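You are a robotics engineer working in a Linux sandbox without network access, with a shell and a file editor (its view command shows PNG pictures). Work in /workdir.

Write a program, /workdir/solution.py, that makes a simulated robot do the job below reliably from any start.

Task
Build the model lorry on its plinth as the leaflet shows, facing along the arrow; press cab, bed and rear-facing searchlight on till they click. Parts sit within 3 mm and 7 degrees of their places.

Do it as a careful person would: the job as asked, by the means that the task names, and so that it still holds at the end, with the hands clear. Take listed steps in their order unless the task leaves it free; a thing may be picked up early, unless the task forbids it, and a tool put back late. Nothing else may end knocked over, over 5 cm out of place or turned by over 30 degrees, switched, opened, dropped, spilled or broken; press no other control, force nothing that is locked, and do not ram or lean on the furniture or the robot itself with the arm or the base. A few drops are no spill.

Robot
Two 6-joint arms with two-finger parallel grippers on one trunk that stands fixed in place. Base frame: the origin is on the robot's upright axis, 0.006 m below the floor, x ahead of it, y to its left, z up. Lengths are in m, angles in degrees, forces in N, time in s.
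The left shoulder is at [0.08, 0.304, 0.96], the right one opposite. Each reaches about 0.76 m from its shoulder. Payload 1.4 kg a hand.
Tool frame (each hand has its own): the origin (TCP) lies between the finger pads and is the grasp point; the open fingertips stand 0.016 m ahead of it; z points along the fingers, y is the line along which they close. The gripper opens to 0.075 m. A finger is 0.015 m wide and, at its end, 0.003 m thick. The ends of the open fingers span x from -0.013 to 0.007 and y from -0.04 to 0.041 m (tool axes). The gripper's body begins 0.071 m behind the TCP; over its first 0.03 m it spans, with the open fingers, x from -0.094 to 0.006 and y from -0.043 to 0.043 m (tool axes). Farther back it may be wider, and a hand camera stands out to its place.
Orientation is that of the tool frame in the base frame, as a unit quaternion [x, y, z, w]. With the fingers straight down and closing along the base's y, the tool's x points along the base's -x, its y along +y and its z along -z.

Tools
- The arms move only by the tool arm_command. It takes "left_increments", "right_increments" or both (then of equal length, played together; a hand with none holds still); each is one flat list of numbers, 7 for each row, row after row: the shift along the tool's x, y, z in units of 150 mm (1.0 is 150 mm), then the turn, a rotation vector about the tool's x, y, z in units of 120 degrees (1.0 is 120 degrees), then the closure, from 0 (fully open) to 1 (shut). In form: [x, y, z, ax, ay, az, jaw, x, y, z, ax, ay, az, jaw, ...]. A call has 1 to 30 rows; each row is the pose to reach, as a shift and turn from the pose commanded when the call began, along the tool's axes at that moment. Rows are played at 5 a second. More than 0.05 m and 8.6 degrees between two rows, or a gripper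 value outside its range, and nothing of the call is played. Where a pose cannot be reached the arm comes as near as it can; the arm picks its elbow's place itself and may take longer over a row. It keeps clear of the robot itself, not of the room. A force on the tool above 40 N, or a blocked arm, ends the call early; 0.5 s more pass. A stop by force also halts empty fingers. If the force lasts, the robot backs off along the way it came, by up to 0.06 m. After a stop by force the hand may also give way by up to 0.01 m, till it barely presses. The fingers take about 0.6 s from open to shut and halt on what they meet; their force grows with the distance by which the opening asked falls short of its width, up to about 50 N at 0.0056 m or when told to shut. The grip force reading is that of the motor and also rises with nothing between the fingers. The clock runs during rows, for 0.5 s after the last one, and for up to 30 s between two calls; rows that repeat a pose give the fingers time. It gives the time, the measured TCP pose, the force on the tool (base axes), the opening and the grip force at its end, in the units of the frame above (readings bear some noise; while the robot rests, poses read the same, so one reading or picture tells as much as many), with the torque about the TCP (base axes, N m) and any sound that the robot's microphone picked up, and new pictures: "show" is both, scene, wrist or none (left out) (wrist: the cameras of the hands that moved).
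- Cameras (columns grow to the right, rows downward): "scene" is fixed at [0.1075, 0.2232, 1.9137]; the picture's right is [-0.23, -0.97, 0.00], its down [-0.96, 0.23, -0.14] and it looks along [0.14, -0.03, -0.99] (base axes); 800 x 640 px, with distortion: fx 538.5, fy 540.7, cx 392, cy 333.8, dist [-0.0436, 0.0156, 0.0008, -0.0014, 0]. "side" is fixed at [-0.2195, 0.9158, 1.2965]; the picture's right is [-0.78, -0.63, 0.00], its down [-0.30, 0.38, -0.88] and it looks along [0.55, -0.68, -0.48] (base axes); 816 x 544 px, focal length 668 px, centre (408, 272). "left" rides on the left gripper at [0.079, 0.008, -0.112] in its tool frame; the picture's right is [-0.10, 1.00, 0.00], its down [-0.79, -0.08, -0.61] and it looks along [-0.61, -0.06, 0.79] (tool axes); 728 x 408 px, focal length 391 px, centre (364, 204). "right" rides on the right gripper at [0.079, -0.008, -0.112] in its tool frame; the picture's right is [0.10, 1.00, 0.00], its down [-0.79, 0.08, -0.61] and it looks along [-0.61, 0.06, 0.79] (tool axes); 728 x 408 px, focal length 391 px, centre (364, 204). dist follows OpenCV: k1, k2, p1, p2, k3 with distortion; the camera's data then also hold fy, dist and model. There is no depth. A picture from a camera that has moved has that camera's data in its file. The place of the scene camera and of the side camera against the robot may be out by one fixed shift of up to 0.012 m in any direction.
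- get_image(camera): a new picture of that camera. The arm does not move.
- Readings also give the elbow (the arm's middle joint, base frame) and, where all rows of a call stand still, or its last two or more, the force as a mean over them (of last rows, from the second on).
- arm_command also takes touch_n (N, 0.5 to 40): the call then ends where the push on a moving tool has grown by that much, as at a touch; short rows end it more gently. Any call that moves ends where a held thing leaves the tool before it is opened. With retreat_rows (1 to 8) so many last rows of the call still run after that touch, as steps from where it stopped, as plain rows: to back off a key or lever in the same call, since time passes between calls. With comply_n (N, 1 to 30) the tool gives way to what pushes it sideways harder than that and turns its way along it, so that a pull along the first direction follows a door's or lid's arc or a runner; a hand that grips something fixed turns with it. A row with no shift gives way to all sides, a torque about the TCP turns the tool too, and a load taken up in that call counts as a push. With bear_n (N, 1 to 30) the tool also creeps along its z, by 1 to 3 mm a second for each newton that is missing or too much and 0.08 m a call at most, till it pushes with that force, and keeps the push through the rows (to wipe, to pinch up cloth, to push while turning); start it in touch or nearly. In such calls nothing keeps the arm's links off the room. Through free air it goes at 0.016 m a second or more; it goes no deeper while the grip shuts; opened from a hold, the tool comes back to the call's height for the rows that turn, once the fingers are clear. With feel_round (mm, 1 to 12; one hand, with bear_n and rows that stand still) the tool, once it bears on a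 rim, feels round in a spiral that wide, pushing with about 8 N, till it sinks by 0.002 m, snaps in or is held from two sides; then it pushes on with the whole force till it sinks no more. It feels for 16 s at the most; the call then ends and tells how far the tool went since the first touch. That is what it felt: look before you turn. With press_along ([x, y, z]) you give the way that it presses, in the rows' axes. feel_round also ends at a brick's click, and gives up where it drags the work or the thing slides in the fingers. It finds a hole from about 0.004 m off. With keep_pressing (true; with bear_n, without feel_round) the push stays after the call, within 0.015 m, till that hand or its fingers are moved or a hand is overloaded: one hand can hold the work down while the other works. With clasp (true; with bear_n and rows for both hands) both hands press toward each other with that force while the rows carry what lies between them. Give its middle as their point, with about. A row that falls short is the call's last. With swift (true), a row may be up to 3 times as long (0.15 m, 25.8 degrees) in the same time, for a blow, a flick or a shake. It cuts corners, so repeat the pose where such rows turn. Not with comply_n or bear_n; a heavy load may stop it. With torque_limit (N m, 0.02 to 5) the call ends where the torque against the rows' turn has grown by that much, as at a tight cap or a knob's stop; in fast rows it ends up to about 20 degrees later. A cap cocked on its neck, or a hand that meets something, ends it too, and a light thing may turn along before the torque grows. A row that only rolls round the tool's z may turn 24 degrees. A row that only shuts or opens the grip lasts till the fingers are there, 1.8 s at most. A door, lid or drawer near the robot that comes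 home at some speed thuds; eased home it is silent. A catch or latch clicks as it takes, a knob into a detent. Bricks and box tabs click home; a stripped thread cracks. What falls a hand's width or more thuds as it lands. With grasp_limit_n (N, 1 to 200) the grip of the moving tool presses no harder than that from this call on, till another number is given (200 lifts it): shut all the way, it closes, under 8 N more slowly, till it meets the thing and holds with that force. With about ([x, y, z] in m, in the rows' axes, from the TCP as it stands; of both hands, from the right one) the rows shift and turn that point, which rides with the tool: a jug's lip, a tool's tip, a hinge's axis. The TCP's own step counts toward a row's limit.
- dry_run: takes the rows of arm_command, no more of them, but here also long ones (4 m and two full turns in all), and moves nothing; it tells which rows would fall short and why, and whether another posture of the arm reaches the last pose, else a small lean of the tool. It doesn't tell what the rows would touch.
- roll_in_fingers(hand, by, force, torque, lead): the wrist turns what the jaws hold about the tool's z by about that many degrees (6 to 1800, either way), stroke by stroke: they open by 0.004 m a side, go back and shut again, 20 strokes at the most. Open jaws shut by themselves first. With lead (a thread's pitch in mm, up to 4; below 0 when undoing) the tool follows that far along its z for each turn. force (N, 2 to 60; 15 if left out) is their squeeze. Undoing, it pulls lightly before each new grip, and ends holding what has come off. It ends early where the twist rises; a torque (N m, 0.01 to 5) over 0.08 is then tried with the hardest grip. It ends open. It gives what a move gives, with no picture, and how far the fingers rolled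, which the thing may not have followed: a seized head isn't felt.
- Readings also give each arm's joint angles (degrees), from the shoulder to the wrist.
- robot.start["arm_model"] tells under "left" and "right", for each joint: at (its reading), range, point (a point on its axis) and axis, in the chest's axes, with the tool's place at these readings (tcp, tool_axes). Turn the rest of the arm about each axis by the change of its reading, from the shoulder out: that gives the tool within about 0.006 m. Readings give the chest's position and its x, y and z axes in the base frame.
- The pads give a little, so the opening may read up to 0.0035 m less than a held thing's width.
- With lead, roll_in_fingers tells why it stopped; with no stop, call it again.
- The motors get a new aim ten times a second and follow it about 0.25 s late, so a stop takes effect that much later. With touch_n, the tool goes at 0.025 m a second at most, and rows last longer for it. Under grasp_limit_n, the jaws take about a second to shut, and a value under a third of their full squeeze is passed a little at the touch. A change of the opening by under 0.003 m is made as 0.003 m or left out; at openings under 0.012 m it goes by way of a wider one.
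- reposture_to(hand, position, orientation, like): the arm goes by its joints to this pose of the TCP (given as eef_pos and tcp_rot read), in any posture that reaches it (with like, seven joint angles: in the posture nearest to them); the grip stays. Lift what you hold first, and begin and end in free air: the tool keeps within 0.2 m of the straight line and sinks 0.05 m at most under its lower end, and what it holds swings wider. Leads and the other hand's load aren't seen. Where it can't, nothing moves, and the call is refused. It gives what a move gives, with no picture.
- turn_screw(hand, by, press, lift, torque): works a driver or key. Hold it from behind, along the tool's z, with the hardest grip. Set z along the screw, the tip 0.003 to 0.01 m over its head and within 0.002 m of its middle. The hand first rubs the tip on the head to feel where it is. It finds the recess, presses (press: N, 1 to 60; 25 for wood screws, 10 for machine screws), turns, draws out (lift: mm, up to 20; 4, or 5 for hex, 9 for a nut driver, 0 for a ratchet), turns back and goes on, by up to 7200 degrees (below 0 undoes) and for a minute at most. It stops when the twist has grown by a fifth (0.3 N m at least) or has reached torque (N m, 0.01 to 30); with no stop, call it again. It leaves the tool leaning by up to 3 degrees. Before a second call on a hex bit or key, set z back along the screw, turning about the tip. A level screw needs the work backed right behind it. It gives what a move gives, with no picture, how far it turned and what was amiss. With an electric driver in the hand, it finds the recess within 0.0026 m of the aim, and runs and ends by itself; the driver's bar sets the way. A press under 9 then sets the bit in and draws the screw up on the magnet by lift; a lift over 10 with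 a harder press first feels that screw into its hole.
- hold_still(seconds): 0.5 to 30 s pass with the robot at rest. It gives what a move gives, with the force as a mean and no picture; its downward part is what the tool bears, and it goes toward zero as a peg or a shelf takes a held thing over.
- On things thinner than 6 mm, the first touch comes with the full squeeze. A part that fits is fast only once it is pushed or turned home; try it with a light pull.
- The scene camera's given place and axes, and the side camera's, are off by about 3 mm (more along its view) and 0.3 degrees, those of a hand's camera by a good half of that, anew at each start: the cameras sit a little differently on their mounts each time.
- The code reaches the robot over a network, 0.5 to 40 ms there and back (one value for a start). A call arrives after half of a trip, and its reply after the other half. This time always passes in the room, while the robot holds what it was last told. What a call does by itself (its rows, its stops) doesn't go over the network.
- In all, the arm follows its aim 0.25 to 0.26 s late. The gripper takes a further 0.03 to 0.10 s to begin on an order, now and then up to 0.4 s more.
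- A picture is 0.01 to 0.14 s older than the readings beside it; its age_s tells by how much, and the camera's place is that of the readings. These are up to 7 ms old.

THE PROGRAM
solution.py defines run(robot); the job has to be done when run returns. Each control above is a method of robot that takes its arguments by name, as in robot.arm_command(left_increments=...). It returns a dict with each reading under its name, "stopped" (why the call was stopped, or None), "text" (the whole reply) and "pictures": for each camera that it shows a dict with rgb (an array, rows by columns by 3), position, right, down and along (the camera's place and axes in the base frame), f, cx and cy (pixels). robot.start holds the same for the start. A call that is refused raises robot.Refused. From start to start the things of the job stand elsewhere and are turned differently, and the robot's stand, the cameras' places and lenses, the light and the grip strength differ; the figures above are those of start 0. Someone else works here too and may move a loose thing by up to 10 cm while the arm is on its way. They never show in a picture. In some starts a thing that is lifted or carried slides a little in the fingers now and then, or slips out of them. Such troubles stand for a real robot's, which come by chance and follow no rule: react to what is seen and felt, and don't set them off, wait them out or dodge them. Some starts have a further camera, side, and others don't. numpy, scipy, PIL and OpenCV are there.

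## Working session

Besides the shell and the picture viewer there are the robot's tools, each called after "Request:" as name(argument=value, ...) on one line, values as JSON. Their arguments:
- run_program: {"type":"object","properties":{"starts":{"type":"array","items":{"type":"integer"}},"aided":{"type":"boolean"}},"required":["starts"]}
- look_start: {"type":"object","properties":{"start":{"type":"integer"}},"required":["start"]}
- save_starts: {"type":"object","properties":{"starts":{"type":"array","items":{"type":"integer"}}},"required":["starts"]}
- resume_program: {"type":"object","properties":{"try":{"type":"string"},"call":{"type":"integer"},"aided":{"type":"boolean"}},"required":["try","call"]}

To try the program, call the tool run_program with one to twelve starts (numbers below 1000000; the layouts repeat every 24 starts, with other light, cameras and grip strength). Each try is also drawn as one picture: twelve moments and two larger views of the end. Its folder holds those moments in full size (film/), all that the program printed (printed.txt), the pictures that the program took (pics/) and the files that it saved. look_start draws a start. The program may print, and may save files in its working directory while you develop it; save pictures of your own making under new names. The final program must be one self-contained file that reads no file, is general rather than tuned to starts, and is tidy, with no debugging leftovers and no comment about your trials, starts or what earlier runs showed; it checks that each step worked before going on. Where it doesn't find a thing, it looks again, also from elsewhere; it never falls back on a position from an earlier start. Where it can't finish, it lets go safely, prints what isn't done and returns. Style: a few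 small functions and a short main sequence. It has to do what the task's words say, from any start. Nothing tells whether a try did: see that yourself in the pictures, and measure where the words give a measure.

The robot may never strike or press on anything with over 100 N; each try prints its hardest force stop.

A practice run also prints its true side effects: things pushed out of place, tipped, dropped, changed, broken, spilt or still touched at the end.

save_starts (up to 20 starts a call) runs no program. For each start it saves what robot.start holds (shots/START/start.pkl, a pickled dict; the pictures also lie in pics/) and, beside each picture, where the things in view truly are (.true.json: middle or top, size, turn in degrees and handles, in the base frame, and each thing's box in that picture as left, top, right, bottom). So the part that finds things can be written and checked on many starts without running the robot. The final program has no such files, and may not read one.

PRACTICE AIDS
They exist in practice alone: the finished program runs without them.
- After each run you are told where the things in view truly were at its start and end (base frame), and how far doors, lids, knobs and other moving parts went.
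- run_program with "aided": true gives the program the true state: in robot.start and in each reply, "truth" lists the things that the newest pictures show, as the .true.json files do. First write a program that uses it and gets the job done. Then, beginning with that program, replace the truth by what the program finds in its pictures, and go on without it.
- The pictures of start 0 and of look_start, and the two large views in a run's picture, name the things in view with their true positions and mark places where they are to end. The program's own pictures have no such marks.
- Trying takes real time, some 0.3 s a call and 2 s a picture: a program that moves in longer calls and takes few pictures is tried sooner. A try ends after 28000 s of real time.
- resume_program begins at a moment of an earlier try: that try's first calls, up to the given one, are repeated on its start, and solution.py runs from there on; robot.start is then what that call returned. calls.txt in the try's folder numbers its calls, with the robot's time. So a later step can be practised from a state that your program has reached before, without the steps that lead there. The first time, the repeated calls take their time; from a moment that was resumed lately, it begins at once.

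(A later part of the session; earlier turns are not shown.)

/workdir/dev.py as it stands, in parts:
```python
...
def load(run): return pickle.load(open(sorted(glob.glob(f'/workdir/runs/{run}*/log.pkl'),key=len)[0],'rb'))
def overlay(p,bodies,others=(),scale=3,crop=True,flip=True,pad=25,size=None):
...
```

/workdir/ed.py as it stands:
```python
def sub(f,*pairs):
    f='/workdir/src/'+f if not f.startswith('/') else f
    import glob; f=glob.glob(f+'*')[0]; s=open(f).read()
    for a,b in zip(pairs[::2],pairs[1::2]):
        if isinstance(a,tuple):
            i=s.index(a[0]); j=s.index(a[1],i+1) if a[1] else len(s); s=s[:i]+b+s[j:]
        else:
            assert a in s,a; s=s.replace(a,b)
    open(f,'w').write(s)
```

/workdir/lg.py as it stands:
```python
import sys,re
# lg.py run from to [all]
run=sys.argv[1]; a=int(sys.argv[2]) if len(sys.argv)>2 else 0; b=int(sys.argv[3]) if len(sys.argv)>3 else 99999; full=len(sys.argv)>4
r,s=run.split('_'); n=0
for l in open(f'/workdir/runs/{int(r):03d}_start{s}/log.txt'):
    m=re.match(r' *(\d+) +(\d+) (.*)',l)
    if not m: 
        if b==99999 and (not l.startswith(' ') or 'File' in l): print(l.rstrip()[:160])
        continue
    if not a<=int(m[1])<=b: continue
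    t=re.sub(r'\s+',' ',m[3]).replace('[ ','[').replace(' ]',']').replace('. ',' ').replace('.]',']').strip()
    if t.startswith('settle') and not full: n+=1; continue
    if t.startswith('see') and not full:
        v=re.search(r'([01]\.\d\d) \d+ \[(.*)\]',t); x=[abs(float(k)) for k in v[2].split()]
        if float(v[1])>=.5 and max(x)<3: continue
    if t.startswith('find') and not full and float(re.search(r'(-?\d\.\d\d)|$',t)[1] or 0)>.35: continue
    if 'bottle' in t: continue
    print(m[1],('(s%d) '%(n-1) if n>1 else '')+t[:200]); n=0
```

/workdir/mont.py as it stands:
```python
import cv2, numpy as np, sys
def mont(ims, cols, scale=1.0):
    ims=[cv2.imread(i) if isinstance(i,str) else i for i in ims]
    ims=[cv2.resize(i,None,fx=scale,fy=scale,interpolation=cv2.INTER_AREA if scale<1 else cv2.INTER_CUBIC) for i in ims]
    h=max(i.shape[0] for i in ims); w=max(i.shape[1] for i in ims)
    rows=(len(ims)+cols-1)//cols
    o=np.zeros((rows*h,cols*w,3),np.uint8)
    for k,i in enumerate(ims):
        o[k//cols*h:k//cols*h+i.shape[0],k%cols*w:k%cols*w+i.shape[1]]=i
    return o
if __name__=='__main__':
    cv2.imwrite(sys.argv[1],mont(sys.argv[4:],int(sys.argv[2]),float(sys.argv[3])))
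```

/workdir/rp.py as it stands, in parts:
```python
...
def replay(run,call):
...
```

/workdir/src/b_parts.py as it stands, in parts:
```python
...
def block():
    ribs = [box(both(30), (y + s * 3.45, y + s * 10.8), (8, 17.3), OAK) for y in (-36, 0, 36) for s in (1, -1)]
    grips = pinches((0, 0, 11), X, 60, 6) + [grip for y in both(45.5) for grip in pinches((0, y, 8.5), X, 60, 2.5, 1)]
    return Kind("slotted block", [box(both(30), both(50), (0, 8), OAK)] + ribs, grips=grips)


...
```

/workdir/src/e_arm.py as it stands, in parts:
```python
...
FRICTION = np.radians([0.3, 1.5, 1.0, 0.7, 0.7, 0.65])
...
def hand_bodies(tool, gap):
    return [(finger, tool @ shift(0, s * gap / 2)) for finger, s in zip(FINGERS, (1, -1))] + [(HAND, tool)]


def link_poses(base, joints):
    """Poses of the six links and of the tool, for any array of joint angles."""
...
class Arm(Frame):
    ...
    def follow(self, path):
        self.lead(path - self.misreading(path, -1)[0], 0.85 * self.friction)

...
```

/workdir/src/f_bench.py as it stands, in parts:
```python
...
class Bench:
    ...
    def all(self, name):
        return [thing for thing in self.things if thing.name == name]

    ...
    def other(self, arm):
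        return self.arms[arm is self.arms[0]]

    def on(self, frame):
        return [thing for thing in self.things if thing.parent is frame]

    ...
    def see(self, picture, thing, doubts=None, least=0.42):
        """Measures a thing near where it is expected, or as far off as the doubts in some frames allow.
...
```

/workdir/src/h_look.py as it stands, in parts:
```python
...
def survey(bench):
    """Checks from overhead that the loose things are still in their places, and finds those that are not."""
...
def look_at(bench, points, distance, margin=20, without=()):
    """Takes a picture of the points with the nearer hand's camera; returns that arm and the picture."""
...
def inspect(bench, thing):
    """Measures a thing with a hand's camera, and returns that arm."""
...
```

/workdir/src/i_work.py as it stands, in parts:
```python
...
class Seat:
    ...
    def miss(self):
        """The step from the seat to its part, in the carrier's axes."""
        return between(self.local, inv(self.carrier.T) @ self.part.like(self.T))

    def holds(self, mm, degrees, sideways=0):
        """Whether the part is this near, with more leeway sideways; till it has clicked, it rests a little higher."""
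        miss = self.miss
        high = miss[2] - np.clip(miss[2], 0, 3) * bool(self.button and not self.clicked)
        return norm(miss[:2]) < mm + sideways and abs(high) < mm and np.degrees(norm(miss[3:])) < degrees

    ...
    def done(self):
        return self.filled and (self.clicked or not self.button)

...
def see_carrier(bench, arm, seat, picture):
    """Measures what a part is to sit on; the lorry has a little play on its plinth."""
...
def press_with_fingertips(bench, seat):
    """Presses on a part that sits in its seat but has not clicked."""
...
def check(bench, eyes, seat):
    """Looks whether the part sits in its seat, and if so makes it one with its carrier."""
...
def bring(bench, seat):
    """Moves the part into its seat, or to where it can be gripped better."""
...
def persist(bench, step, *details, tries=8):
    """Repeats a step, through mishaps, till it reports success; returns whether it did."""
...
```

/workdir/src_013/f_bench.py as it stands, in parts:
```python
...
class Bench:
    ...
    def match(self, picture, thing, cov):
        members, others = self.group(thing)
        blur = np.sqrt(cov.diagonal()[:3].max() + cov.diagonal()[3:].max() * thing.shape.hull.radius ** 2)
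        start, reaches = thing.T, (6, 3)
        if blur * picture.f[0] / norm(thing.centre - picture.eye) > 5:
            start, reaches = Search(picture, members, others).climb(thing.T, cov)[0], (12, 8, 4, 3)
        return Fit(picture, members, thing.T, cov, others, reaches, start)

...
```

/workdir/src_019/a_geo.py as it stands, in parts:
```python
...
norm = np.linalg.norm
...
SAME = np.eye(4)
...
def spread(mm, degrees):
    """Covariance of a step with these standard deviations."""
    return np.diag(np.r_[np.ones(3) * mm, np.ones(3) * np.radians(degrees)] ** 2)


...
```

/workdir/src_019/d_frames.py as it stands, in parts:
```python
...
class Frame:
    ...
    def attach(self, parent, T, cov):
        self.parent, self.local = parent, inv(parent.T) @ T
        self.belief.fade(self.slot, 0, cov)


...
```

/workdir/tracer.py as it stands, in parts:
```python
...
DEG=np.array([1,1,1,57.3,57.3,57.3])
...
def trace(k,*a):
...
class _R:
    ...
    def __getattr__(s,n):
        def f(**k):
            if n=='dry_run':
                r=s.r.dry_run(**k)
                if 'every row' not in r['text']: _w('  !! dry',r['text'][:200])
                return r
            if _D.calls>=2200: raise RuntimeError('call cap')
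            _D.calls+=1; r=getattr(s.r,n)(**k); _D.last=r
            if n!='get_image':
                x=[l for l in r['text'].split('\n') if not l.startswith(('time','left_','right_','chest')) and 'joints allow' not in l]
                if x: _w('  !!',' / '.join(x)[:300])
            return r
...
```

```bash
cd /workdir && python3 lg.py 22_47 505 525 | head -12; python3 lg.py 22_45 380 470 | head -50; python3 lg.py 22_45 1500 1660 | head -70
```

```text
511 PLAN cab 7.8 [('r', 59, 60)]
519 (s3) gripped 57.5 59 [-0.7 -0.7 -0.1 0 0.1 0.1]
522 !! stopped in row 5 (right hand): the held thing left the tool; the commanded pose is now the measured one
522 DROPPED at row 19 of 40
523 TROUBLE the held thing left the tool
525 !! dry right hand would fall short: row 13, 14, 15 (row 13: joint 4 at its end (1 is at the shoulder); short by 0.003 m and 1.0 degrees; no clear posture reaches the last pose from here; it does with 
525 TROUBLE the right arm would not get there
525 !! dry right hand would fall short: row 13, 14, 15 (row 13: joint 4 at its end (1 is at the shoulder); short by 0.003 m and 1.0 degrees; no clear posture reaches the last pose from here; it does with 
525 TROUBLE the right arm would not get there
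525 !! dry right hand would fall short: row 13, 14, 15 (row 13: joint 4 at its end (1 is at the shoulder); short by 0.003 m and 1.0 degrees; no clear posture reaches the last pose from here; it does with 
525 TROUBLE the right arm would not get there
525 !! dry right hand would fall short: row 13, 14, 15 (row 13: joint 4 at its end (1 is at the shoulder); short by 0.003 m and 1.0 degrees; no clear posture reaches the last pose from here; it does with 
387 PLAN cab 16.4 [('r', 59, 3), ('r', 59, 26)]
397 (s5) gripped 57.5 59 [1.3 0.1 -0.8 -0 1 0.1]
400 DROPPED at row 13 of 19
401 TROUBLE the held thing left the tool
408 see r cab 0.02 542 [0 -0 -0 0 -0 -0]
410 see r cab 0.02 542 [0 -0 -0 -0 0 0]
415 (s4) see r cab 0.02 542 [0 -0 -0 -0 0 0]
420 (s4) see r cab 0.02 542 [0 -0 -0 -0 0 0]
425 (s4) see r cab 0.02 542 [0 -0 -0 -0 0 -0]
429 (s4) hover [7.5 0 28.6 -0.1 -1.5 -0.1]
433 sunk [10.4 -1.7 26.3 -0.5 3.5 -0.6]
434 shaken [11.1 -1.9 25.9 -0.5 4.2 -0.7]
435 see r cab 0.01 542 [0 -0 -0 -0 0 0]
435 LOWERED cab 0 [11.1 -1.9 25.9 -0.5 4.2 -0.7]
437 see r cab 0.02 542 [0 0 -0 -0 0 -0]
442 (s4) see r cab 0.02 542 [-0 -0 0 0 -0 -0]
447 (s4) see r cab 0.02 542 [0 0 -0 -0 0 -0]
452 (s4) see r cab 0.01 542 [-0 -0 0 0 -0 -0]
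456 (s4) hover [8 0.3 28.3 0.1 -1.7 -0.2]
460 sunk [11.6 -1.7 26.3 -0.4 3 -0.6]
461 shaken [12.7 -1.5 26.3 -0.5 3.7 -0.6]
462 see r cab 0.02 542 [-0 -0 0 0 -0 -0]
462 LOWERED cab 1 [12.7 -1.5 26.3 -0.5 3.7 -0.6]
464 see r cab 0.02 542 [-0 -0 0 0 -0 -0]
469 (s4) see r cab 0.01 542 [-0 0 0 0 -0 -0]
1500 !! stops so far: 1, the hardest at 40 N
1501 !! stops so far: 1, the hardest at 40 N
1502 !! stops so far: 1, the hardest at 40 N
1503 !! stops so far: 1, the hardest at 40 N
1506 !! stops so far: 1, the hardest at 40 N
1507 !! stops so far: 1, the hardest at 40 N
1508 !! stops so far: 1, the hardest at 40 N
1509 !! stops so far: 1, the hardest at 40 N
1510 !! stops so far: 1, the hardest at 40 N
1511 !! stops so far: 1, the hardest at 40 N
1512 !! stops so far: 1, the hardest at 40 N
1513 !! stops so far: 1, the hardest at 40 N
1514 !! stops so far: 1, the hardest at 40 N
1515 !! stops so far: 1, the hardest at 40 N
1516 !! stops so far: 1, the hardest at 40 N
1517 !! stops so far: 1, the hardest at 40 N
1519 doubted
1520 !! stops so far: 1, the hardest at 40 N
1521 !! stops so far: 1, the hardest at 40 N
1522 !! stops so far: 1, the hardest at 40 N
1523 !! stops so far: 1, the hardest at 40 N
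1524 !! stops so far: 1, the hardest at 40 N
1525 !! stops so far: 1, the hardest at 40 N
1526 !! stops so far: 1, the hardest at 40 N
1527 !! stops so far: 1, the hardest at 40 N
1528 !! stops so far: 1, the hardest at 40 N
1529 !! stops so far: 1, the hardest at 40 N
1530 !! stops so far: 1, the hardest at 40 N
1531 !! stops so far: 1, the hardest at 40 N
1534 !! stops so far: 1, the hardest at 40 N
1535 !! stops so far: 1, the hardest at 40 N
1536 !! stops so far: 1, the hardest at 40 N
1537 !! stops so far: 1, the hardest at 40 N
1538 !! stops so far: 1, the hardest at 40 N
1539 !! stops so far: 1, the hardest at 40 N
1540 !! stops so far: 1, the hardest at 40 N
1541 !! stops so far: 1, the hardest at 40 N
1541 hover [-0.1 -0.4 11 -0.4 0.2 -0.8]
1542 !! stops so far: 1, the hardest at 40 N
1542 sunk [-0.5 1.8 0.7 0.1 0.4 -0.4]
1544 LOWERED cab 0 [-0.3 0.4 1.1 0 -0.1 -0.2]
1545 !! heard: snap / stops so far: 1, the hardest at 40 N
1545 pressed 6.36 [0.2 0.3 -1.1 0.2 -0.2 0.1] [-1.3, 0.3, 8.9]
1546 !! stops so far: 1, the hardest at 40 N
1547 !! stops so far: 1, the hardest at 40 N
1548 !! stops so far: 1, the hardest at 40 N
1549 !! stops so far: 1, the hardest at 40 N
1550 !! stops so far: 1, the hardest at 40 N
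1551 !! stops so far: 1, the hardest at 40 N
1553 PLACED cab [[True, True], [True, True]] lorry [0.3 0.9 -0.3] [0.2 0.1 0.1 -0.2 -0.3 -0.2]
1554 !! stops so far: 1, the hardest at 40 N
1555 !! stops so far: 1, the hardest at 40 N
1556 !! stops so far: 1, the hardest at 40 N
1557 !! stops so far: 1, the hardest at 40 N
1558 !! stops so far: 1, the hardest at 40 N
1559 !! stops so far: 1, the hardest at 40 N
1561 !! stops so far: 1, the hardest at 40 N
1562 !! stops so far: 1, the hardest at 40 N
1563 PLAN bed 5.1 [('r', 24, 15)]
1564 !! stops so far: 1, the hardest at 40 N
1565 !! stops so far: 1, the hardest at 40 N
1567 !! stops so far: 1, the hardest at 40 N
1569 !! stops so far: 1, the hardest at 40 N
1570 !! stops so far: 1, the hardest at 40 N
1571 !! stops so far: 1, the hardest at 40 N
1572 !! stops so far: 1, the hardest at 40 N
1573 !! stops so far: 1, the hardest at 40 N
1575 !! stops so far: 1, the hardest at 40 N
1576 !! stops so far: 1, the hardest at 40 N
1577 !! stops so far: 1, the hardest at 40 N
```

View /workdir/runs/022_start45/film.png

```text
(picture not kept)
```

```bash
cd /workdir && sed -i "s/    if 'bottle' in t: continue/    if 'bottle' in t or t.startswith('!! stops so'): continue/" lg.py && sed -i "s/and 'joints allow' not in l\]/and 'joints allow' not in l and 'stops so far' not in l]/" tracer.py && python3 lg.py 22_45 1556 1632 all | head -70; python3 lg.py 22_45 795 802 all
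```

```text
1563 find r bed 0.48 0.20 0.15 [308.2 -175.4 731.2] [-0 -0 1]
1563 see r bed 0.61 805 [0.7 -0.4 -0.8 -0.3 -0.4 0]
1563 PLAN bed 5.1 [('r', 24, 15)]
1566 see r bed 0.78 433 [0.2 -1.2 -0.8 -0.1 -0 0.1]
1566 settle [-0.7 -0.4 -1.5 -0.2 -0.1 0.2]
1567 settle [0.3 -0.3 0.1 0.1 0.1 -0.1]
1568 see r bed 0.72 454 [0.1 -0.3 -0.5 -0 0 -0]
1569 settle [-1.8 4.9 7.4 -0.6 -0.7 0.7]
1570 settle [-1.8 4.8 7.4 -0.8 -0.8 0.8]
1571 settle [-1.7 5 7.3 -0.6 -0.7 0.7]
1572 settle [-1.6 4.8 7.4 -1 -0.8 0.8]
1573 settle [-1.7 5 7.3 -0.6 -0.8 0.6]
1574 see r bed 0.80 414 [-0.1 -0.8 -0.7 -0.1 0 0]
1575 settle [-2.1 6 8.3 -0.6 -0.8 0.6]
1576 settle [-2 5.5 8.4 -0.9 -0.8 0.7]
1577 settle [-2 5.8 8.3 -0.7 -0.8 0.6]
1578 settle [-1.8 5.1 8.5 -1.1 -0.9 0.7]
1579 settle [-1.9 5.5 8.3 -0.8 -0.8 0.5]
1579 TROUBLE the fingers do not get round the bed
1592 find r bed 0.52 0.17 0.16 [309.2 -175.1 730.9] [-0 -0 1]
1592 see r bed 0.67 1035 [0 0.2 -0.3 0.1 -0.1 -0]
1592 PLAN bed 9.1 [('r', 24, 30)]
1596 see r bed 0.71 487 [0.5 -2.5 -0.6 -0.3 0.2 -0.3]
1597 settle [0.4 -0.6 -0 0.3 -0 -0.3]
1598 see r bed 0.76 476 [-0.3 -0.5 -0.5 -0 0.1 0.1]
1599 TROUBLE the right arm was stopped: stopped in row 3 (right hand): the force on the tool passed its limit at 40 N (the readings are from after the stop); the commanded pose is now the measured one
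1611 find r bed 0.54 0.16 0.13 [308.9 -174.9 730.7] [-0 -0 1]
1611 see r bed 0.76 900 [-0 -0 -0.1 -0.1 0.1 0]
1611 PLAN bed 11.5 [('r', 24, 15)]
1615 see r bed 0.72 444 [1.3 -1.6 0.1 -0.1 0.1 -0.1]
1616 settle [0.3 -3.3 0.3 0.6 0 -0.4]
1617 settle [-0.1 1.1 0.2 -0.3 -0.1 -0]
1618 settle [0.1 -2 0.2 0.4 0 -0.2]
1619 settle [-0.1 0.9 0.1 -0.1 -0.1 0.1]
1620 see r bed 0.76 457 [-0.1 -0.3 -0.6 -0 0.1 0]
1621 settle [-3.2 9.8 7.4 -1.2 -1 0.6]
1622 settle [-3.2 9.4 7.4 -1.6 -1.1 0.6]
1623 settle [-3.1 9.3 7.5 -1.9 -1.1 0.6]
1624 settle [-3.2 9.4 7.4 -1.7 -1.1 0.6]
1625 settle [-3.2 9.5 7.4 -1.6 -1.1 0.6]
1626 see r bed 0.77 413 [-1 -1.7 -0.7 0 0.1 -0.2]
1627 settle [-3.9 10.9 8.4 -1.3 -1 0.6]
1628 settle [-3.7 10.4 8.6 -1.6 -1.2 0.6]
1629 settle [-3.7 10.8 8.4 -1.3 -1.1 0.5]
1630 settle [-3.6 10.5 8.5 -1.6 -1.2 0.5]
1631 settle [-3.7 10.7 8.4 -1.5 -1.2 0.5]
1631 TROUBLE the fingers do not get round the bed
801 TROUBLE the right arm was stopped: stopped in row 30 (right hand): the force on the tool passed its limit at 40 N (the readings are from after the stop); the commanded pose is now the measured one
```

```bash
cd /workdir && cat > held.py <<'EOF'
import glob,re,sys,collections,numpy as np
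S=collections.defaultdict(list); big=[]
for f in sum([sorted(glob.glob(f'runs/{int(r):03d}_*/log.txt')) for r in sys.argv[1:]],[]):
    st=None
    for l in open(f):
        if 'gripped' in l: st='new'
        elif 'LOWERED' in l or 'TROUBLE' in l: st=None
        m=re.match(r' *(\d+) +\d+ +see (\w) (.*) ([01]\.\d\d) (\d+) \[(.*)\]',l)
        if m and st:
            if st=='new': st=(m[2],m[3])
            if st==(m[2],m[3]):
                v=np.array(m[6].split(),float); S[m[3]].append((float(m[4]),int(m[5]),f[5:-8],m[1]))
                if abs(v[:3]).max()>3 or abs(v[3:]).max()>4: big.append((f[5:-8],m[1],m[3],m[4],v))
for k,v in S.items():
    a=np.array([x[:2] for x in v]); print(k,len(v),np.percentile(a[:,0],[1,10,50]),np.percentile(a[:,1],[1,50]),[x for x in sorted(v)[:3]])
for b in big: print(*b)
EOF
python3 held.py 17 18 19 22
```

```text
axle 467 [0.7066 0.82   0.92  ] [211.92 282.  ] [(0.65, 299, '017_start11', '410'), (0.68, 305, '019_start28', '232'), (0.69, 218, '017_start7', '224')]
chassis 246 [0.5245 0.745  0.865 ] [256.9 368. ] [(0.47, 415, '017_start7', '286'), (0.49, 403, '019_start43', '220'), (0.52, 211, '017_start7', '332')]
bonnet 177 [0.54  0.656 0.75 ] [337.76 927.  ] [(0.51, 357, '019_start35', '351'), (0.54, 333, '019_start41', '313'), (0.54, 343, '019_start28', '385')]
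radiator 220 [0.5138 0.58   0.7   ] [161.14 298.  ] [(0.47, 160, '022_start29', '409'), (0.49, 222, '022_start29', '383'), (0.51, 537, '019_start41', '396')]
cab 185 [0.4384 0.55   0.69  ] [251.68 386.  ] [(0.42, 361, '019_start35', '489'), (0.43, 336, '019_start38', '497'), (0.44, 369, '018_start15', '460')]
bed 142 [0.5523 0.6    0.68  ] [311.18 638.  ] [(0.52, 732, '018_start10', '435'), (0.54, 414, '019_start28', '603'), (0.57, 737, '022_start45', '1738')]
spare wheel 112 [0.2544 0.531  0.915 ] [198.09 330.5 ] [(0.23, 196, '022_start29', '652'), (0.25, 246, '022_start29', '644'), (0.29, 244, '022_start29', '647')]
side board 263 [0.5462 0.64   0.82  ] [ 49.48 184.  ] [(0.48, 124, '019_start38', '734'), (0.51, 80, '019_start40', '631'), (0.54, 178, '019_start28', '712')]
tail board 103 [0.4404 0.53   0.78  ] [ 56.28 142.  ] [(0.42, 141, '019_start37', '712'), (0.44, 144, '019_start41', '756'), (0.46, 143, '018_start15', '743')]
searchlight 146 [0.3645 0.505  0.65  ] [384.8 629.5] [(0.16, 574, '022_start33', '987'), (0.36, 481, '019_start38', '867'), (0.37, 522, '019_start38', '881')]
slotted block 43 [0.34  0.352 0.6  ] [225.26 333.  ] [(0.34, 290, '019_start25', '634'), (0.34, 292, '019_start36', '609'), (0.35, 287, '019_start36', '611')]
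017_start6 432 bonnet 0.86 [ 0.  -0.7 -7.2 -0.1  0.1  0. ]
018_start10 439 bed 0.71 [ 1.   0.1 -3.5  0.2 -1.2  0.1]
019_start25 416 cab 0.66 [-0.3  3.8 -0.1  3.5  0.2 -0.1]
019_start25 902 slotted block 0.92 [  0.   -0.1  -9.7 -11.1  -3.3  -0.1]
019_start26 132 axle 0.93 [-0.2 -2.  -5.5  0.   0.1 -0. ]
019_start26 237 chassis 0.92 [-0.1  0.2 -5.6 -2.9 -0.1  0.1]
019_start28 214 axle 0.80 [ 8.1  0.3 -6.7  1.  -0.1  1.3]
019_start28 535 cab 0.64 [ 0.3  1.5 -4.3  2.8 -0.6  0.1]
019_start36 709 side board 0.75 [-0.3  0.8  1.5  3.8  4.1 -1.2]
019_start38 173 axle 0.89 [-0.1  0.  -4.9 -0.   0.1 -0. ]
019_start41 431 cab 0.66 [ 1.2  5.3  0.   5.1 -1.1 -0.1]
022_start29 253 chassis 0.86 [-0.1 -0.  -3.6 -0.2  0.  -0.1]
022_start32 495 chassis 0.80 [-0.1 -0.3  0.3  4.6 -1.2  0.1]
022_start46 501 cab 0.66 [ 0.2  1.1 -3.2  1.  -0.3  0. ]
022_start47 276 chassis 0.85 [-0.1  0.  -3.7  0.   0.1  0.2]
```

```bash
cd /workdir && cat dev.py; cat > /tmp/c.py <<'EOF'
import pickle,glob,numpy as np
np.set_printoptions(precision=1,suppress=True)
last=None
for f in sorted(glob.glob('runs/022_start45/ov/*.pkl')):
    n,s=pickle.load(open(f,'rb')); c=s['frames'][3][1][:3,3]
    if last is None or abs(c-last).max()>0.8: print(f[-8:-4],n,c,np.degrees(s['arms'][1]['errors'][:6])); last=c
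EOF
python3 /tmp/c.py; python3 lg.py 22_45 795 1500 | grep -v "0.0[0-9] 542\|hover\|sunk\|shaken" | head -40
```

```text
import os
os.environ['OPENBLAS_NUM_THREADS']='1'
import glob,pickle,sys,time
from mont import mont
for f in sorted(glob.glob('/workdir/src/[a-y]_*.py')): exec(compile(open(f).read(),f,'exec'))
np.set_printoptions(precision=2,suppress=True,linewidth=170)
def load(run): return pickle.load(open(sorted(glob.glob(f'/workdir/runs/{run}*/log.pkl'),key=len)[0],'rb'))
def overlay(p,bodies,others=(),scale=3,crop=True,flip=True,pad=25,size=None):
    pts,n,c=outline(p,list(bodies),list(others),most=1500); uv=p.project(pts)
    H,W=p.rgb.shape[:2]
    if crop and len(uv): x0,y0=np.maximum(uv.min(0)-pad,0).astype(int); x1,y1=np.minimum(uv.max(0)+pad,[W,H]).astype(int)
    else: x0,y0,x1,y1=0,0,W,H
    if size: scale=min(size[0]/(x1-x0),size[1]/(y1-y0))
    im=cv2.resize(np.clip(np.maximum(p.rgb[y0:y1,x0:x1,::-1],0)**.8*215,0,255).astype(np.uint8),None,fx=scale,fy=scale,interpolation=cv2.INTER_CUBIC)
    for u,v in (uv-[x0,y0]+.5)*scale-.5: cv2.circle(im,(int(round(u*8)),int(round(v*8))),5,(0,0,255),-1,cv2.LINE_AA,3)
    return im[::-1,::-1].copy() if flip else im

def trace(*a): pass
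0004 scene [  78.5   -7.9 -112.8] [-0.  -0.1 -0.  -0.1 -0.   0. ]
1476 right [  78.3   -8.8 -113.5] [ 0.5  0.1 -0.7  1.1  3.2  2.9]
801 TROUBLE the right arm was stopped: stopped in row 30 (right hand): the force on the tool passed its limit at 40 N (the readings are from after the stop); the commanded pose is now the measured one
808 see r cab 0.06 421 [2 0.3 -5.1 -0.8 10.3 0.2]
810 see r cab 0.06 421 [2 0.2 -5.2 -0.9 10.3 -0]
815 (s4) see r cab 0.07 421 [2 0.2 -5.1 -0.9 10.3 0]
820 (s4) see r cab 0.06 420 [2 0.2 -5.2 -1 10.4 -0]
825 (s4) see r cab 0.06 422 [2 0.2 -5.2 -1 10.3 -0]
835 see r cab 0.06 414 [1.5 0.2 -5.3 -1 10.3 -0]
835 LOWERED cab 0 [6.4 3.6 24.2 -0.6 7.1 0.4]
837 see r cab 0.06 421 [2.1 0.2 -5 -1 10.1 -0]
842 (s4) see r cab 0.06 420 [2.1 0.2 -5.1 -1 10.2 -0]
847 (s4) see r cab 0.06 421 [2 0.2 -5 -1 10.2 -0]
852 (s4) see r cab 0.06 420 [2.1 0.2 -5 -1 10.2 -0]
862 see r cab 0.06 417 [1.4 0.2 -5.3 -1 10.3 -0]
862 LOWERED cab 1 [7.9 2.9 24.4 -0.5 6.8 0.3]
864 see r cab 0.06 421 [2.1 0.2 -5.2 -1 10.3 -0]
869 (s4) see r cab 0.06 420 [2.1 0.2 -5.2 -1 10.3 -0]
874 (s4) see r cab 0.06 419 [2 0.2 -5.1 -1 10.3 -0]
879 (s4) see r cab 0.06 420 [2 0.2 -5.1 -1 10.3 -0]
889 see r cab 0.05 511 [1.4 0.1 -5.3 -0.9 10.3 -0]
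889 LOWERED cab 2 [9.2 1.6 24.6 -0.5 6.6 -0]
891 see r cab 0.06 421 [2.1 0.2 -5.3 -1 10.3 -0.1]
896 (s4) see r cab 0.05 438 [2 0.2 -5.2 -1 10.4 -0]
901 (s4) see r cab 0.06 421 [2.1 0.2 -5 -1 10.1 -0]
906 (s4) see r cab 0.05 512 [2.1 0.2 -5.1 -1 10.2 -0]
916 see r cab 0.06 418 [1.5 0.2 -5.5 -1 10.3 -0.1]
916 LOWERED cab 3 [10.5 0.6 24.6 -0.5 6.3 0]
918 see r cab 0.05 512 [2.1 0.2 -5 -0.9 10.2 -0]
923 (s4) see r cab 0.05 512 [2.1 0.2 -5.3 -1 10.3 -0.1]
928 (s4) see r cab 0.06 420 [2 0.2 -5.3 -1 10.4 -0]
933 (s4) see r cab 0.05 512 [2.1 0.2 -5.1 -1 10.3 -0.1]
943 see r cab 0.05 510 [1.5 0.1 -5.3 -0.9 10.3 -0]
943 LOWERED cab 4 [11.3 0.3 24.5 -0.6 6.2 -0.1]
945 see r cab 0.05 514 [2 0.2 -5.1 -0.9 10.3 -0]
950 (s4) see r cab 0.05 512 [2.1 0.2 -5.1 -0.9 10.2 -0.1]
955 (s4) see r cab 0.05 512 [2.2 0.2 -5 -0.9 10.1 -0.1]
960 (s4) see r cab 0.05 512 [2.1 0.2 -5 -0.9 10.2 -0]
970 see r cab 0.05 512 [1.5 0.1 -5.4 -1 10.3 -0.1]
970 LOWERED cab 5 [11.8 0.6 24.8 -0.5 5.6 0]
972 see r cab 0.05 512 [2.1 0.2 -5.1 -0.9 10.2 -0.1]
977 (s4) see r cab 0.05 512 [2.2 0.2 -4.9 -0.9 10 -0.1]
```

```bash
cd /workdir && cat rp.py; cat mont.py; ls runs/022_start45/ov | grep jpg | awk -F_ '$1>=1563 && $1<=1626'; ls runs/022_start45/pics | tail -3
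```

```text
from dev import *
import dev,json
class R: pass
def rdir(run): r,s=run.split('_'); return f'/workdir/runs/{int(r):03d}_start{s}'
def snaps(run): return [int(f[-8:-4]) for f in sorted(glob.glob(rdir(run)+'/ov/*.pkl'))]
def replay(run,call):
    d=rdir(run); S=snaps(run); call=max(c for c in S if c<=call); name,st=pickle.load(open(f'{d}/ov/{call:04d}.pkl','rb'))
    r=R(); r.start=pickle.load(open('/workdir/shots/0/start.pkl','rb')); b=Bench(r); F=b.belief.frames
    for f,(p,l) in zip(F,st['frames']): f.parent=None if p is None else F[p]; f.local=l
    b.belief.cov=st['cov']; b.ground=st['ground']
    for a,x in zip(b.arms,st['arms']): a.__dict__.update(x)
    P=sorted([f for f in glob.glob(d+'/pics/*.png') if int(f.split('/')[-1].split('_')[0])>0],key=lambda f:int(f.split('/')[-1].split('_')[0]))
    f=P[S.index(call)]; assert name in f,(name,f); data=json.load(open(f[:-3]+'json')); data['rgb']=cv2.imread(f)[...,::-1]
    arm={'left':b.arms[0],'right':b.arms[1]}.get(name)
    return b,Picture(data,arm.camera if arm else b.overhead),arm
import cv2, numpy as np, sys
def mont(ims, cols, scale=1.0):
    ims=[cv2.imread(i) if isinstance(i,str) else i for i in ims]
    ims=[cv2.resize(i,None,fx=scale,fy=scale,interpolation=cv2.INTER_AREA if scale<1 else cv2.INTER_CUBIC) for i in ims]
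    h=max(i.shape[0] for i in ims); w=max(i.shape[1] for i in ims)
    rows=(len(ims)+cols-1)//cols
    o=np.zeros((rows*h,cols*w,3),np.uint8)
    for k,i in enumerate(ims):
        o[k//cols*h:k//cols*h+i.shape[0],k%cols*w:k%cols*w+i.shape[1]]=i
    return o
if __name__=='__main__':
    cv2.imwrite(sys.argv[1],mont(sys.argv[4:],int(sys.argv[2]),float(sys.argv[3])))
1563_435.jpg
1563_436.jpg
1566_437.jpg
1568_438.jpg
1574_439.jpg
1592_440.jpg
1592_441.jpg
1596_442.jpg
1598_443.jpg
1611_444.jpg
1611_445.jpg
1615_446.jpg
1620_447.jpg
1626_448.jpg
982_right.png
991_right.json
991_right.png
```

```bash
cd /workdir && cat > vw.py <<'EOF'
from rp import *
# vw.py run call,call,.. name [name..]
o=[]
for c in sys.argv[2].split(','):
    b,p,arm=replay(sys.argv[1],int(c)); B=[(t.shape,t.T) for n in sys.argv[3:] for t in b.all(n)]
    o.append(overlay(p,B+(hand_bodies(arm.T,arm.gap)[:2] if arm else []),crop=False,scale=1))
cv2.imwrite('/tmp/v.png',mont(o,2))
EOF
python3 vw.py 22_45 1563,1568,1574,1626 bed
```

```text
(no output)
```

View /tmp/v.png

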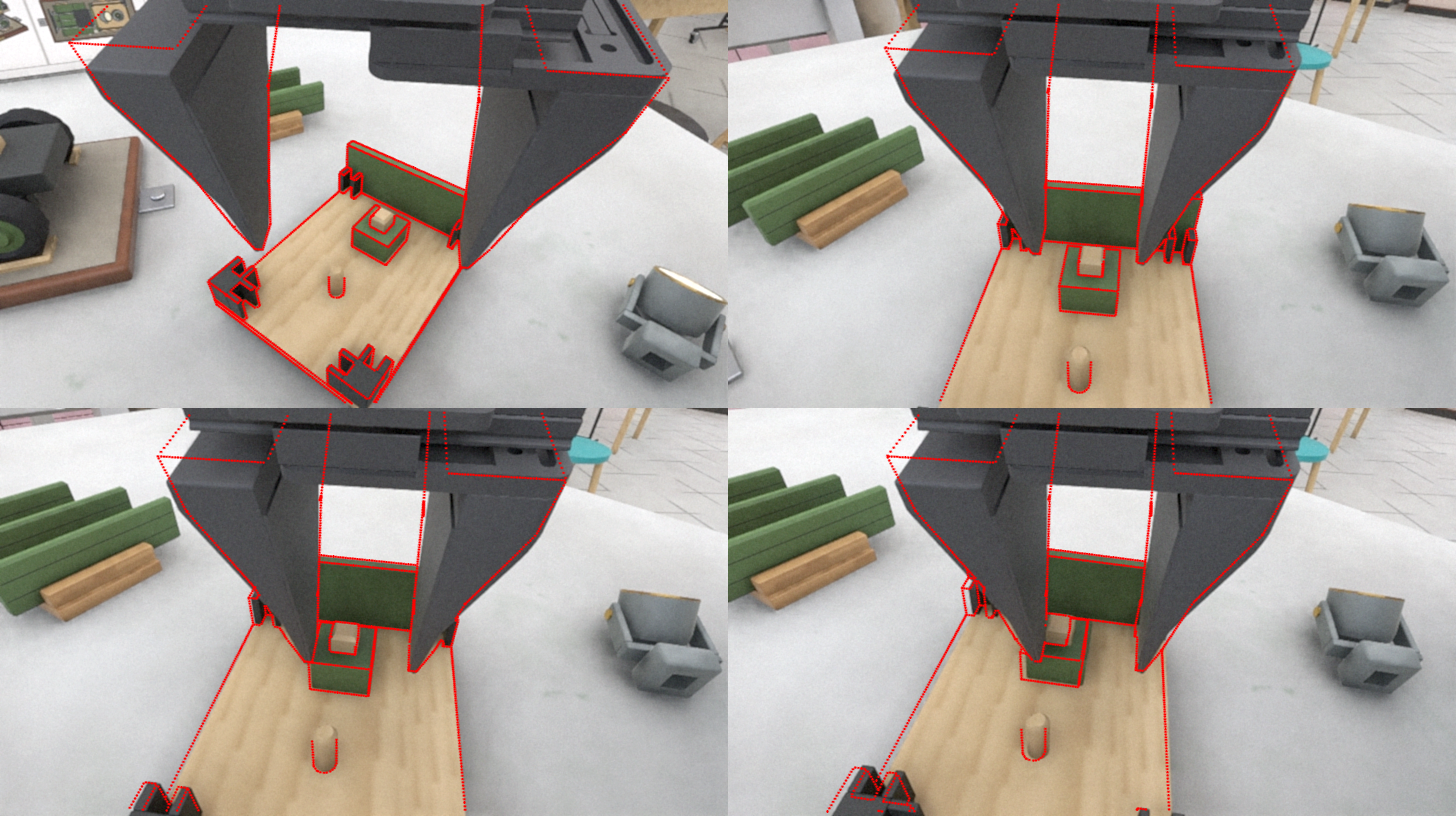

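```bash
cd /workdir && cat > sync.py <<'EOF'
import pickle,sys,numpy as np
np.set_printoptions(precision=2,suppress=True,linewidth=170)
r,s=sys.argv[1].split('_'); c=int(sys.argv[2]); side=sys.argv[3]
D=[d for d in pickle.load(open(f'runs/{int(r):03d}_start{s}/data.pkl','rb')) if isinstance(d[0],int) and d[1]==side]
for d in D:
    if c-1<=d[0]<=c+5: print(d[0],np.degrees(d[2]),np.degrees(d[2]-d[3]),d[4][:3])
for a,b in ((c-150,c),(c+1,c+100),(c+100,c+300),(c+300,c+700),(c+700,c+1000)):
    x=np.degrees([d[2]-d[3] for d in D if a<=d[0]<b])
    if len(x): print(a,b,np.median(x,0),np.std(x,0))
EOF
python3 sync.py 22_45 801 right; python3 sync.py 22_45 1599 right; python3 sync.py 19_28 120 right; python3 sync.py 18_15 270 right; grep -a "stopped" runs/022_start45/log.txt | cut -c1-400
```

```text
801 [-0.35 43.31 88.59 47.18  1.71 67.73] [0. 0. 0. 0. 0. 0.] [0.5 0.5 1.6]
804 [-0.39 43.29 88.59 47.19  1.7  67.72] [ 0.02  0.23 -0.2   0.04 -0.24 -0.01] [ 2.9 -0.4  0.9]
805 [-0.38 41.4  86.82 51.52  1.69 67.78] [ 0.03  0.81 -0.08 -0.02 -0.25  0.06] [-0.5  0.7 -1.8]
651 801 [ 0.06 -2.65 -0.76  3.49 -0.08  0.25] [0.13 1.28 0.47 1.04 0.18 0.23]
802 901 [ 0.42 -3.19 -0.92  3.47 -0.5   0.13] [0.19 1.34 0.7  0.8  0.11 0.13]
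901 1101 [-0.05 -3.16 -0.98  2.89 -0.02 -0.24] [0.15 1.42 0.66 0.8  0.4  0.14]
1101 1501 [-0.2  -2.75 -1.28  0.92 -0.9  -0.24] [0.18 1.49 0.61 0.75 0.9  0.19]
1501 1801 [-0.05 -0.43 -0.4   0.34  0.04 -0.37] [0.23 1.24 0.76 1.78 0.82 0.58]
1599 [ 33.63  19.78 132.85  30.01  26.69  91.39] [0. 0. 0. 0. 0. 0.] [0.1 0.9 2.6]
1602 [ 33.61  19.83 132.87  29.92  26.68  91.49] [-0.02 -0.36 -0.58  0.34  0.12 -0.3 ] [0.  0.3 3.7]
1603 [ 36.23  16.1  130.79  36.58  26.41  94.99] [-0.12 -0.91 -0.3   0.01  0.07  0.19] [-0.2 -0.7  2.2]
1449 1599 [-0.11 -0.29 -0.37  0.5   0.06 -0.41] [0.25 0.98 0.62 1.41 0.6  0.51]
1600 1699 [ 0.03 -0.56 -0.48  0.32 -0.12 -0.21] [0.22 1.44 0.9  2.17 1.06 0.61]
1699 1899 [ 0.07 -0.72 -0.4   0.15  0.09 -0.25] [0.14 1.05 0.65 0.98 0.5  0.4 ]
120 [16.59 57.07 58.99 54.19  6.52 25.01] [0. 0. 0. 0. 0. 0.] [-1.6  0.1  0. ]
121 [16.62 57.07 58.99 54.21  6.46 25.03] [ 0.05  0.25  0.15  0.09 -0.11  0.02] [ 1.  -0.4  0. ]
122 [-104.72  -17.21  115.49   70.95    2.82   -2.97] [ 0.41  0.2  -0.2  -0.52  0.31  0.63] [ 0.9 -3.1  2.2]
123 [-104.79  -16.83  115.48   70.91    2.88   -3.03] [ 0.07 -0.7   0.64  0.08 -0.25  0.02] [ 2.3  1.9 -2.4]
125 [-104.8   -16.83  115.48   70.9     2.86   -3.09] [ 0.06 -0.69  0.64  0.07 -0.26 -0.05] [ 3.   0.6 -1.1]
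-30 120 [ 0.04  0.14  0.12  0.25 -0.01  0.  ] [0.22 0.58 0.52 0.45 0.52 0.66]
121 220 [0.02 0.24 0.21 0.1  0.02 0.02] [0.18 0.54 0.43 0.39 0.37 0.44]
220 420 [-0.02  0.27  0.31  0.12  0.12 -0.06] [0.15 0.52 0.4  0.42 0.38 0.39]
420 820 [-0.02  0.21  0.38 -0.05  0.1  -0.01] [0.15 0.84 0.62 0.8  0.81 0.34]
820 1120 [-0.13 -0.09  0.4  -0.26 -0.02 -0.06] [0.11 1.54 0.92 1.22 1.88 0.31]
270 [ 17.    35.71  83.6   57.04  -0.2  -16.93] [0. 0. 0. 0. 0. 0.] [0.4 0.8 0.7]
271 [ 16.91  35.69  83.59  57.01  -0.31 -16.92] [0.01 0.12 0.12 0.23 0.12 0.01] [ 0.3 -0.9 -1. ]
272 [-106.26  -15.7   114.59   67.99    1.6    -0.43] [ 0.5  -0.25 -0.01  0.07  0.07  0.16] [0.8 1.  0.8]
274 [-106.28  -15.7   114.58   67.99    1.59   -0.5 ] [ 0.48 -0.25 -0.02  0.07  0.07  0.09] [ 0.8 -1.1 -0.2]
275 [ 7.77 45.66 74.1  46.22 -1.19 -6.1 ] [ 0.4   0.04  0.41 -0.11 -0.37 -0.04] [1.1 1.  0.1]
120 270 [ 0.09  0.1   0.12  0.17  0.04 -0.02] [0.13 0.73 0.41 0.38 0.43 0.27]
271 370 [ 0.17  0.31  0.09  0.16 -0.03  0.02] [0.15 0.53 0.26 0.53 0.37 0.25]
370 570 [ 0.15  0.37  0.12  0.08 -0.04 -0.  ] [0.17 1.01 0.62 0.89 1.57 0.3 ]
570 970 [ 0.12  0.31  0.21  0.1   0.02 -0.06] [0.15 0.76 0.5  0.71 1.06 0.35]
 801 1201   !! stops so far: 1, the hardest at 40 N / stopped in row 30 (right hand): the force on the tool passed its limit at 40 N (the readings are from after the stop); the commanded pose is now the measured one
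 801 1201 TROUBLE the right arm was stopped: stopped in row 30 (right hand): the force on the tool passed its limit at 40 N (the readings are from after the stop); the commanded pose is now the measured one
1599 2269   !! stops so far: 2, the hardest at 40 N / stopped in row 3 (right hand): the force on the tool passed its limit at 40 N (the readings are from after the stop); the commanded pose is now the measured one
1599 2269 TROUBLE the right arm was stopped: stopped in row 3 (right hand): the force on the tool passed its limit at 40 N (the readings are from after the stop); the commanded pose is now the measured one
```

```bash
cd /workdir && python3 sync.py 22_45 1567 right | head -7; python3 sync.py 22_45 1597 right | head -3; python3 sync.py 22_45 1617 right | head -7; ls runs/022_start45/ runs/022_start45/film; grep -c . runs/022_start45/calls.txt; grep -n "40 N\|stop" runs/022_start45/calls.txt | head
```

```text
1567 [ 23.29  15.79 131.37  30.49  11.73  79.81] [-0.22 -0.23 -0.27  0.06  0.21 -0.44] [-1.4 -0.9  1.3]
1569 [ 21.69  18.66 132.63  27.51   9.97  77.33] [-0.08 -2.65 -1.    4.82 -1.46 -1.19] [-5.3 -2.  20.4]
1570 [ 21.73  19.08 132.    28.32  10.    77.31] [ 0.1  -2.7  -1.08  4.58 -1.51 -1.35] [-3.8 -1.5 18.7]
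1571 [ 21.6   18.61 132.65  27.61   9.99  77.34] [-0.02 -2.66 -1.11  3.16 -1.53 -1.31] [-4.  -0.4 18.8]
1572 [ 21.75  19.29 131.62  28.8    9.97  77.39] [ 0.06 -2.46 -1.62  4.96 -1.74 -1.4 ] [-0.6 -0.3 18.5]
1417 1567 [-0.13 -0.51 -0.43  0.57  0.07 -0.38] [0.18 1.42 0.73 0.87 0.51 0.29]
1568 1667 [-0.04 -0.55 -0.5   0.35 -0.13 -0.37] [0.29 1.4  0.94 2.11 0.95 0.74]
1597 [ 34.04  17.77 131.72  31.5   26.69  91.79] [-0.21 -0.89 -0.11 -0.51  0.14 -0.48] [-0.7  0.8  3.3]
1599 [ 33.63  19.78 132.85  30.01  26.69  91.39] [0. 0. 0. 0. 0. 0.] [0.1 0.9 2.6]
1602 [ 33.61  19.83 132.87  29.92  26.68  91.49] [-0.02 -0.36 -0.58  0.34  0.12 -0.3 ] [0.  0.3 3.7]
1616 [ 23.01  15.6  131.21  29.29  11.4   80.09] [-0.06 -0.57 -0.81 -0.57  0.04  0.05] [-0.6  0.6  2.3]
1617 [ 22.97  15.61 131.39  31.11  11.38  79.81] [-0.05 -0.4  -0.42  0.69  0.11 -0.19] [-0.8  0.2  1.6]
1618 [ 23.08  15.58 131.39  29.61  11.41  79.79] [ 0.11 -0.43 -0.6  -0.4   0.17 -0.16] [ 0.2 -0.6  2.2]
1619 [ 23.1   15.63 131.52  30.71  11.4   79.51] [ 0.02 -0.36 -0.47  0.39  0.13 -0.45] [-1.8 -0.7  1.4]
1621 [ 21.6   18.3  133.19  28.32   9.51  77.72] [ 0.09 -3.22 -0.61  5.81 -1.81 -0.61] [-5.3 -0.2 20.8]
1622 [ 21.54  18.98 132.19  29.6    9.4   77.85] [ 0.18 -2.64 -1.61  5.03 -2.03 -0.6 ] [-4.2  0.3 19.9]
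1467 1617 [-0.11 -0.29 -0.37  0.53  0.06 -0.39] [0.24 0.99 0.65 1.41 0.61 0.55]
runs/022_start45/:
calls.txt
data.pkl
film
film.png
log.txt
ov
pics
printed.txt
solution.py

runs/022_start45/film:
00_0s.png
01_97s.png
02_183s.png
03_333s.png
04_605s.png
05_787s.png
06_1192s.png
07_1625s.png
08_2011s.png
09_2141s.png
10_2295s.png
11_2501s.png
3203
```

```bash
cd /workdir && cat > /tmp/e.py <<'EOF'
from ed import sub
sub('h_','''    """Moves to a posture by a clear way, with a detour where the robot keeps farther from itself."""''','''    """Moves to a posture by a clear way, gently with a load, and with a detour where the robot keeps farther from itself."""''',
'''            return arm.follow(route(bench, arm, joints, margin, first_attempt)[::-2][::-1])''',
'''            return arm.follow(paced(route(bench, arm, joints, margin, first_attempt), 0.025 if bench.on(arm) else 0.08))''')
sub('g_','''def route(bench''','''def paced(corners, step):
    """Joint angles from corner to corner, in steps that move the tool about as far as that turn of the shoulder."""
    return np.concatenate([np.linspace(a, b, int(np.abs((b - a) * (1, 1, 1, 0.7, 0.6, 0.45)).max() / step) + 2)[1:]
                           for a, b in itertools.pairwise(corners) if (a != b).any()])


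def route(bench''','"""Joint angles along a clear way','"""The corners of a clear way',
('        corners = [start, *vias, goal]','        places = link_poses(arm.base, np.r_'),'''        path = paced([start, *vias, goal], 0.04)
''','(slack, path), key','(slack, [start, *vias, goal]), key')
sub('e_','''            short = np.clip(before + step - self.read + np.sign(step) * extra, -0.01, 0.01) * (step != 0) * ~stuck
''','''            unhindered = (np.abs(before + step - self.read) < 1.3 * FRICTION).all()
            short = np.clip(before + step - self.read + np.sign(step) * extra, -0.01, 0.01) * (step != 0) * ~stuck * unhindered
''')
sub('f_','''        T, score = max(guesses, key=lambda guess: guess[1], default=(SAME, 0))
''','''        taken = [other.T for other in self.all(thing.name) if other.parent and other is not thing]
        guesses = [(T, score) for T, score in guesses if all(norm((T - other)[:2, 3]) > 15 for other in taken)]
        T, score = max(guesses, key=lambda guess: guess[1], default=(SAME, 0))
''','''        self.ground = None
''','''        self.ground, self.in_doubt = None, False
''')
sub('i_','''        if seat.clicked or (seat.holds(2.5, 6) if seat.depth else seat.miss[2] < 3):''','''        if seat.clicked or seat.holds(2.5, 6) or (not seat.depth and (attempt or seat.miss[2] < 3)):''',
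('def advance(','def awkward'),'''def review(bench, seats):
    """Looks whether the parts that sit loose and uncovered are still in their seats; any other has to be seen to again."""
    covered = bench.all("axle") if bench["chassis"].parent is bench["plinth"] else []
    loose = [seat for seat in seats if seat.filled and not (seat.clicked or seat.part in covered or bench.on(seat.part))]
    if loose:
        parts = [seat.part for seat in loose]
        arm, picture = look_at(bench, np.concatenate([part.corners for part in parts]), 260, without=parts)
        for seat in loose:
            see_carrier(bench, arm, seat, picture)
            if bench.see(picture, seat.part, least=0.3) is False or not seat.holds(3.5, 8, 1.5):
                trace("REVIEWED", seat.name, seat.miss * DEG)
                seat.part.attach(bench.table, seat.part.T, spread(1, 2))
    bench.in_doubt = False


def advance(bench, goal):
    """Does whatever comes next on the way to a seat, going by where the parts are seen; returns whether that seat is done."""
    seats = [*goal.earlier, goal]
    if bench.in_doubt:
        review(bench, goal.earlier)
    seat = next((seat for seat in seats if not seat.done), goal)
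    if not seat.filled:
        survey(bench)
        arm = inspect(bench, seat.part)
        if seat.depth and seat.holds(12, 20):
            check(bench, [arm], seat)
    if not seat.filled:
        bring(bench, seat)
    if seat.filled and not seat.done:
        press_with_fingertips(bench, seat)
    return all(seat.done for seat in seats)


''','''            print(f"Setback: {trouble}")
''','''            print(f"Setback: {trouble}")
            bench.in_doubt = True
''','tries=8','tries=10','''            break
    if bench.block.home''','''            break
    else:
        bench.in_doubt = True
        persist(bench, advance, seats[-1])
    if bench.block.home''')
EOF
PYTHONPATH=. python3 /tmp/e.py; grep -n "route(" src/*.py t*.py | head
```

```text
src/g_plan.py:285:def route(bench, arm, goal, margin, first_attempt):
src/h_look.py:9:            return arm.follow(paced(route(bench, arm, joints, margin, first_attempt), 0.025 if bench.on(arm) else 0.08))
t17.py:9:for x in route(b,a,q)[::-2][::-1][:16]: show(a,x,42)
t8.py:5:    dev.travel=lambda b,o,q,m: print('  go',np.degrees(q).round(), apply(inv(seat.T),(link_poses(o.base,q)[-1]@o.camera.local)[:3,3]).round(),len(route(b,o,q,m)))
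```

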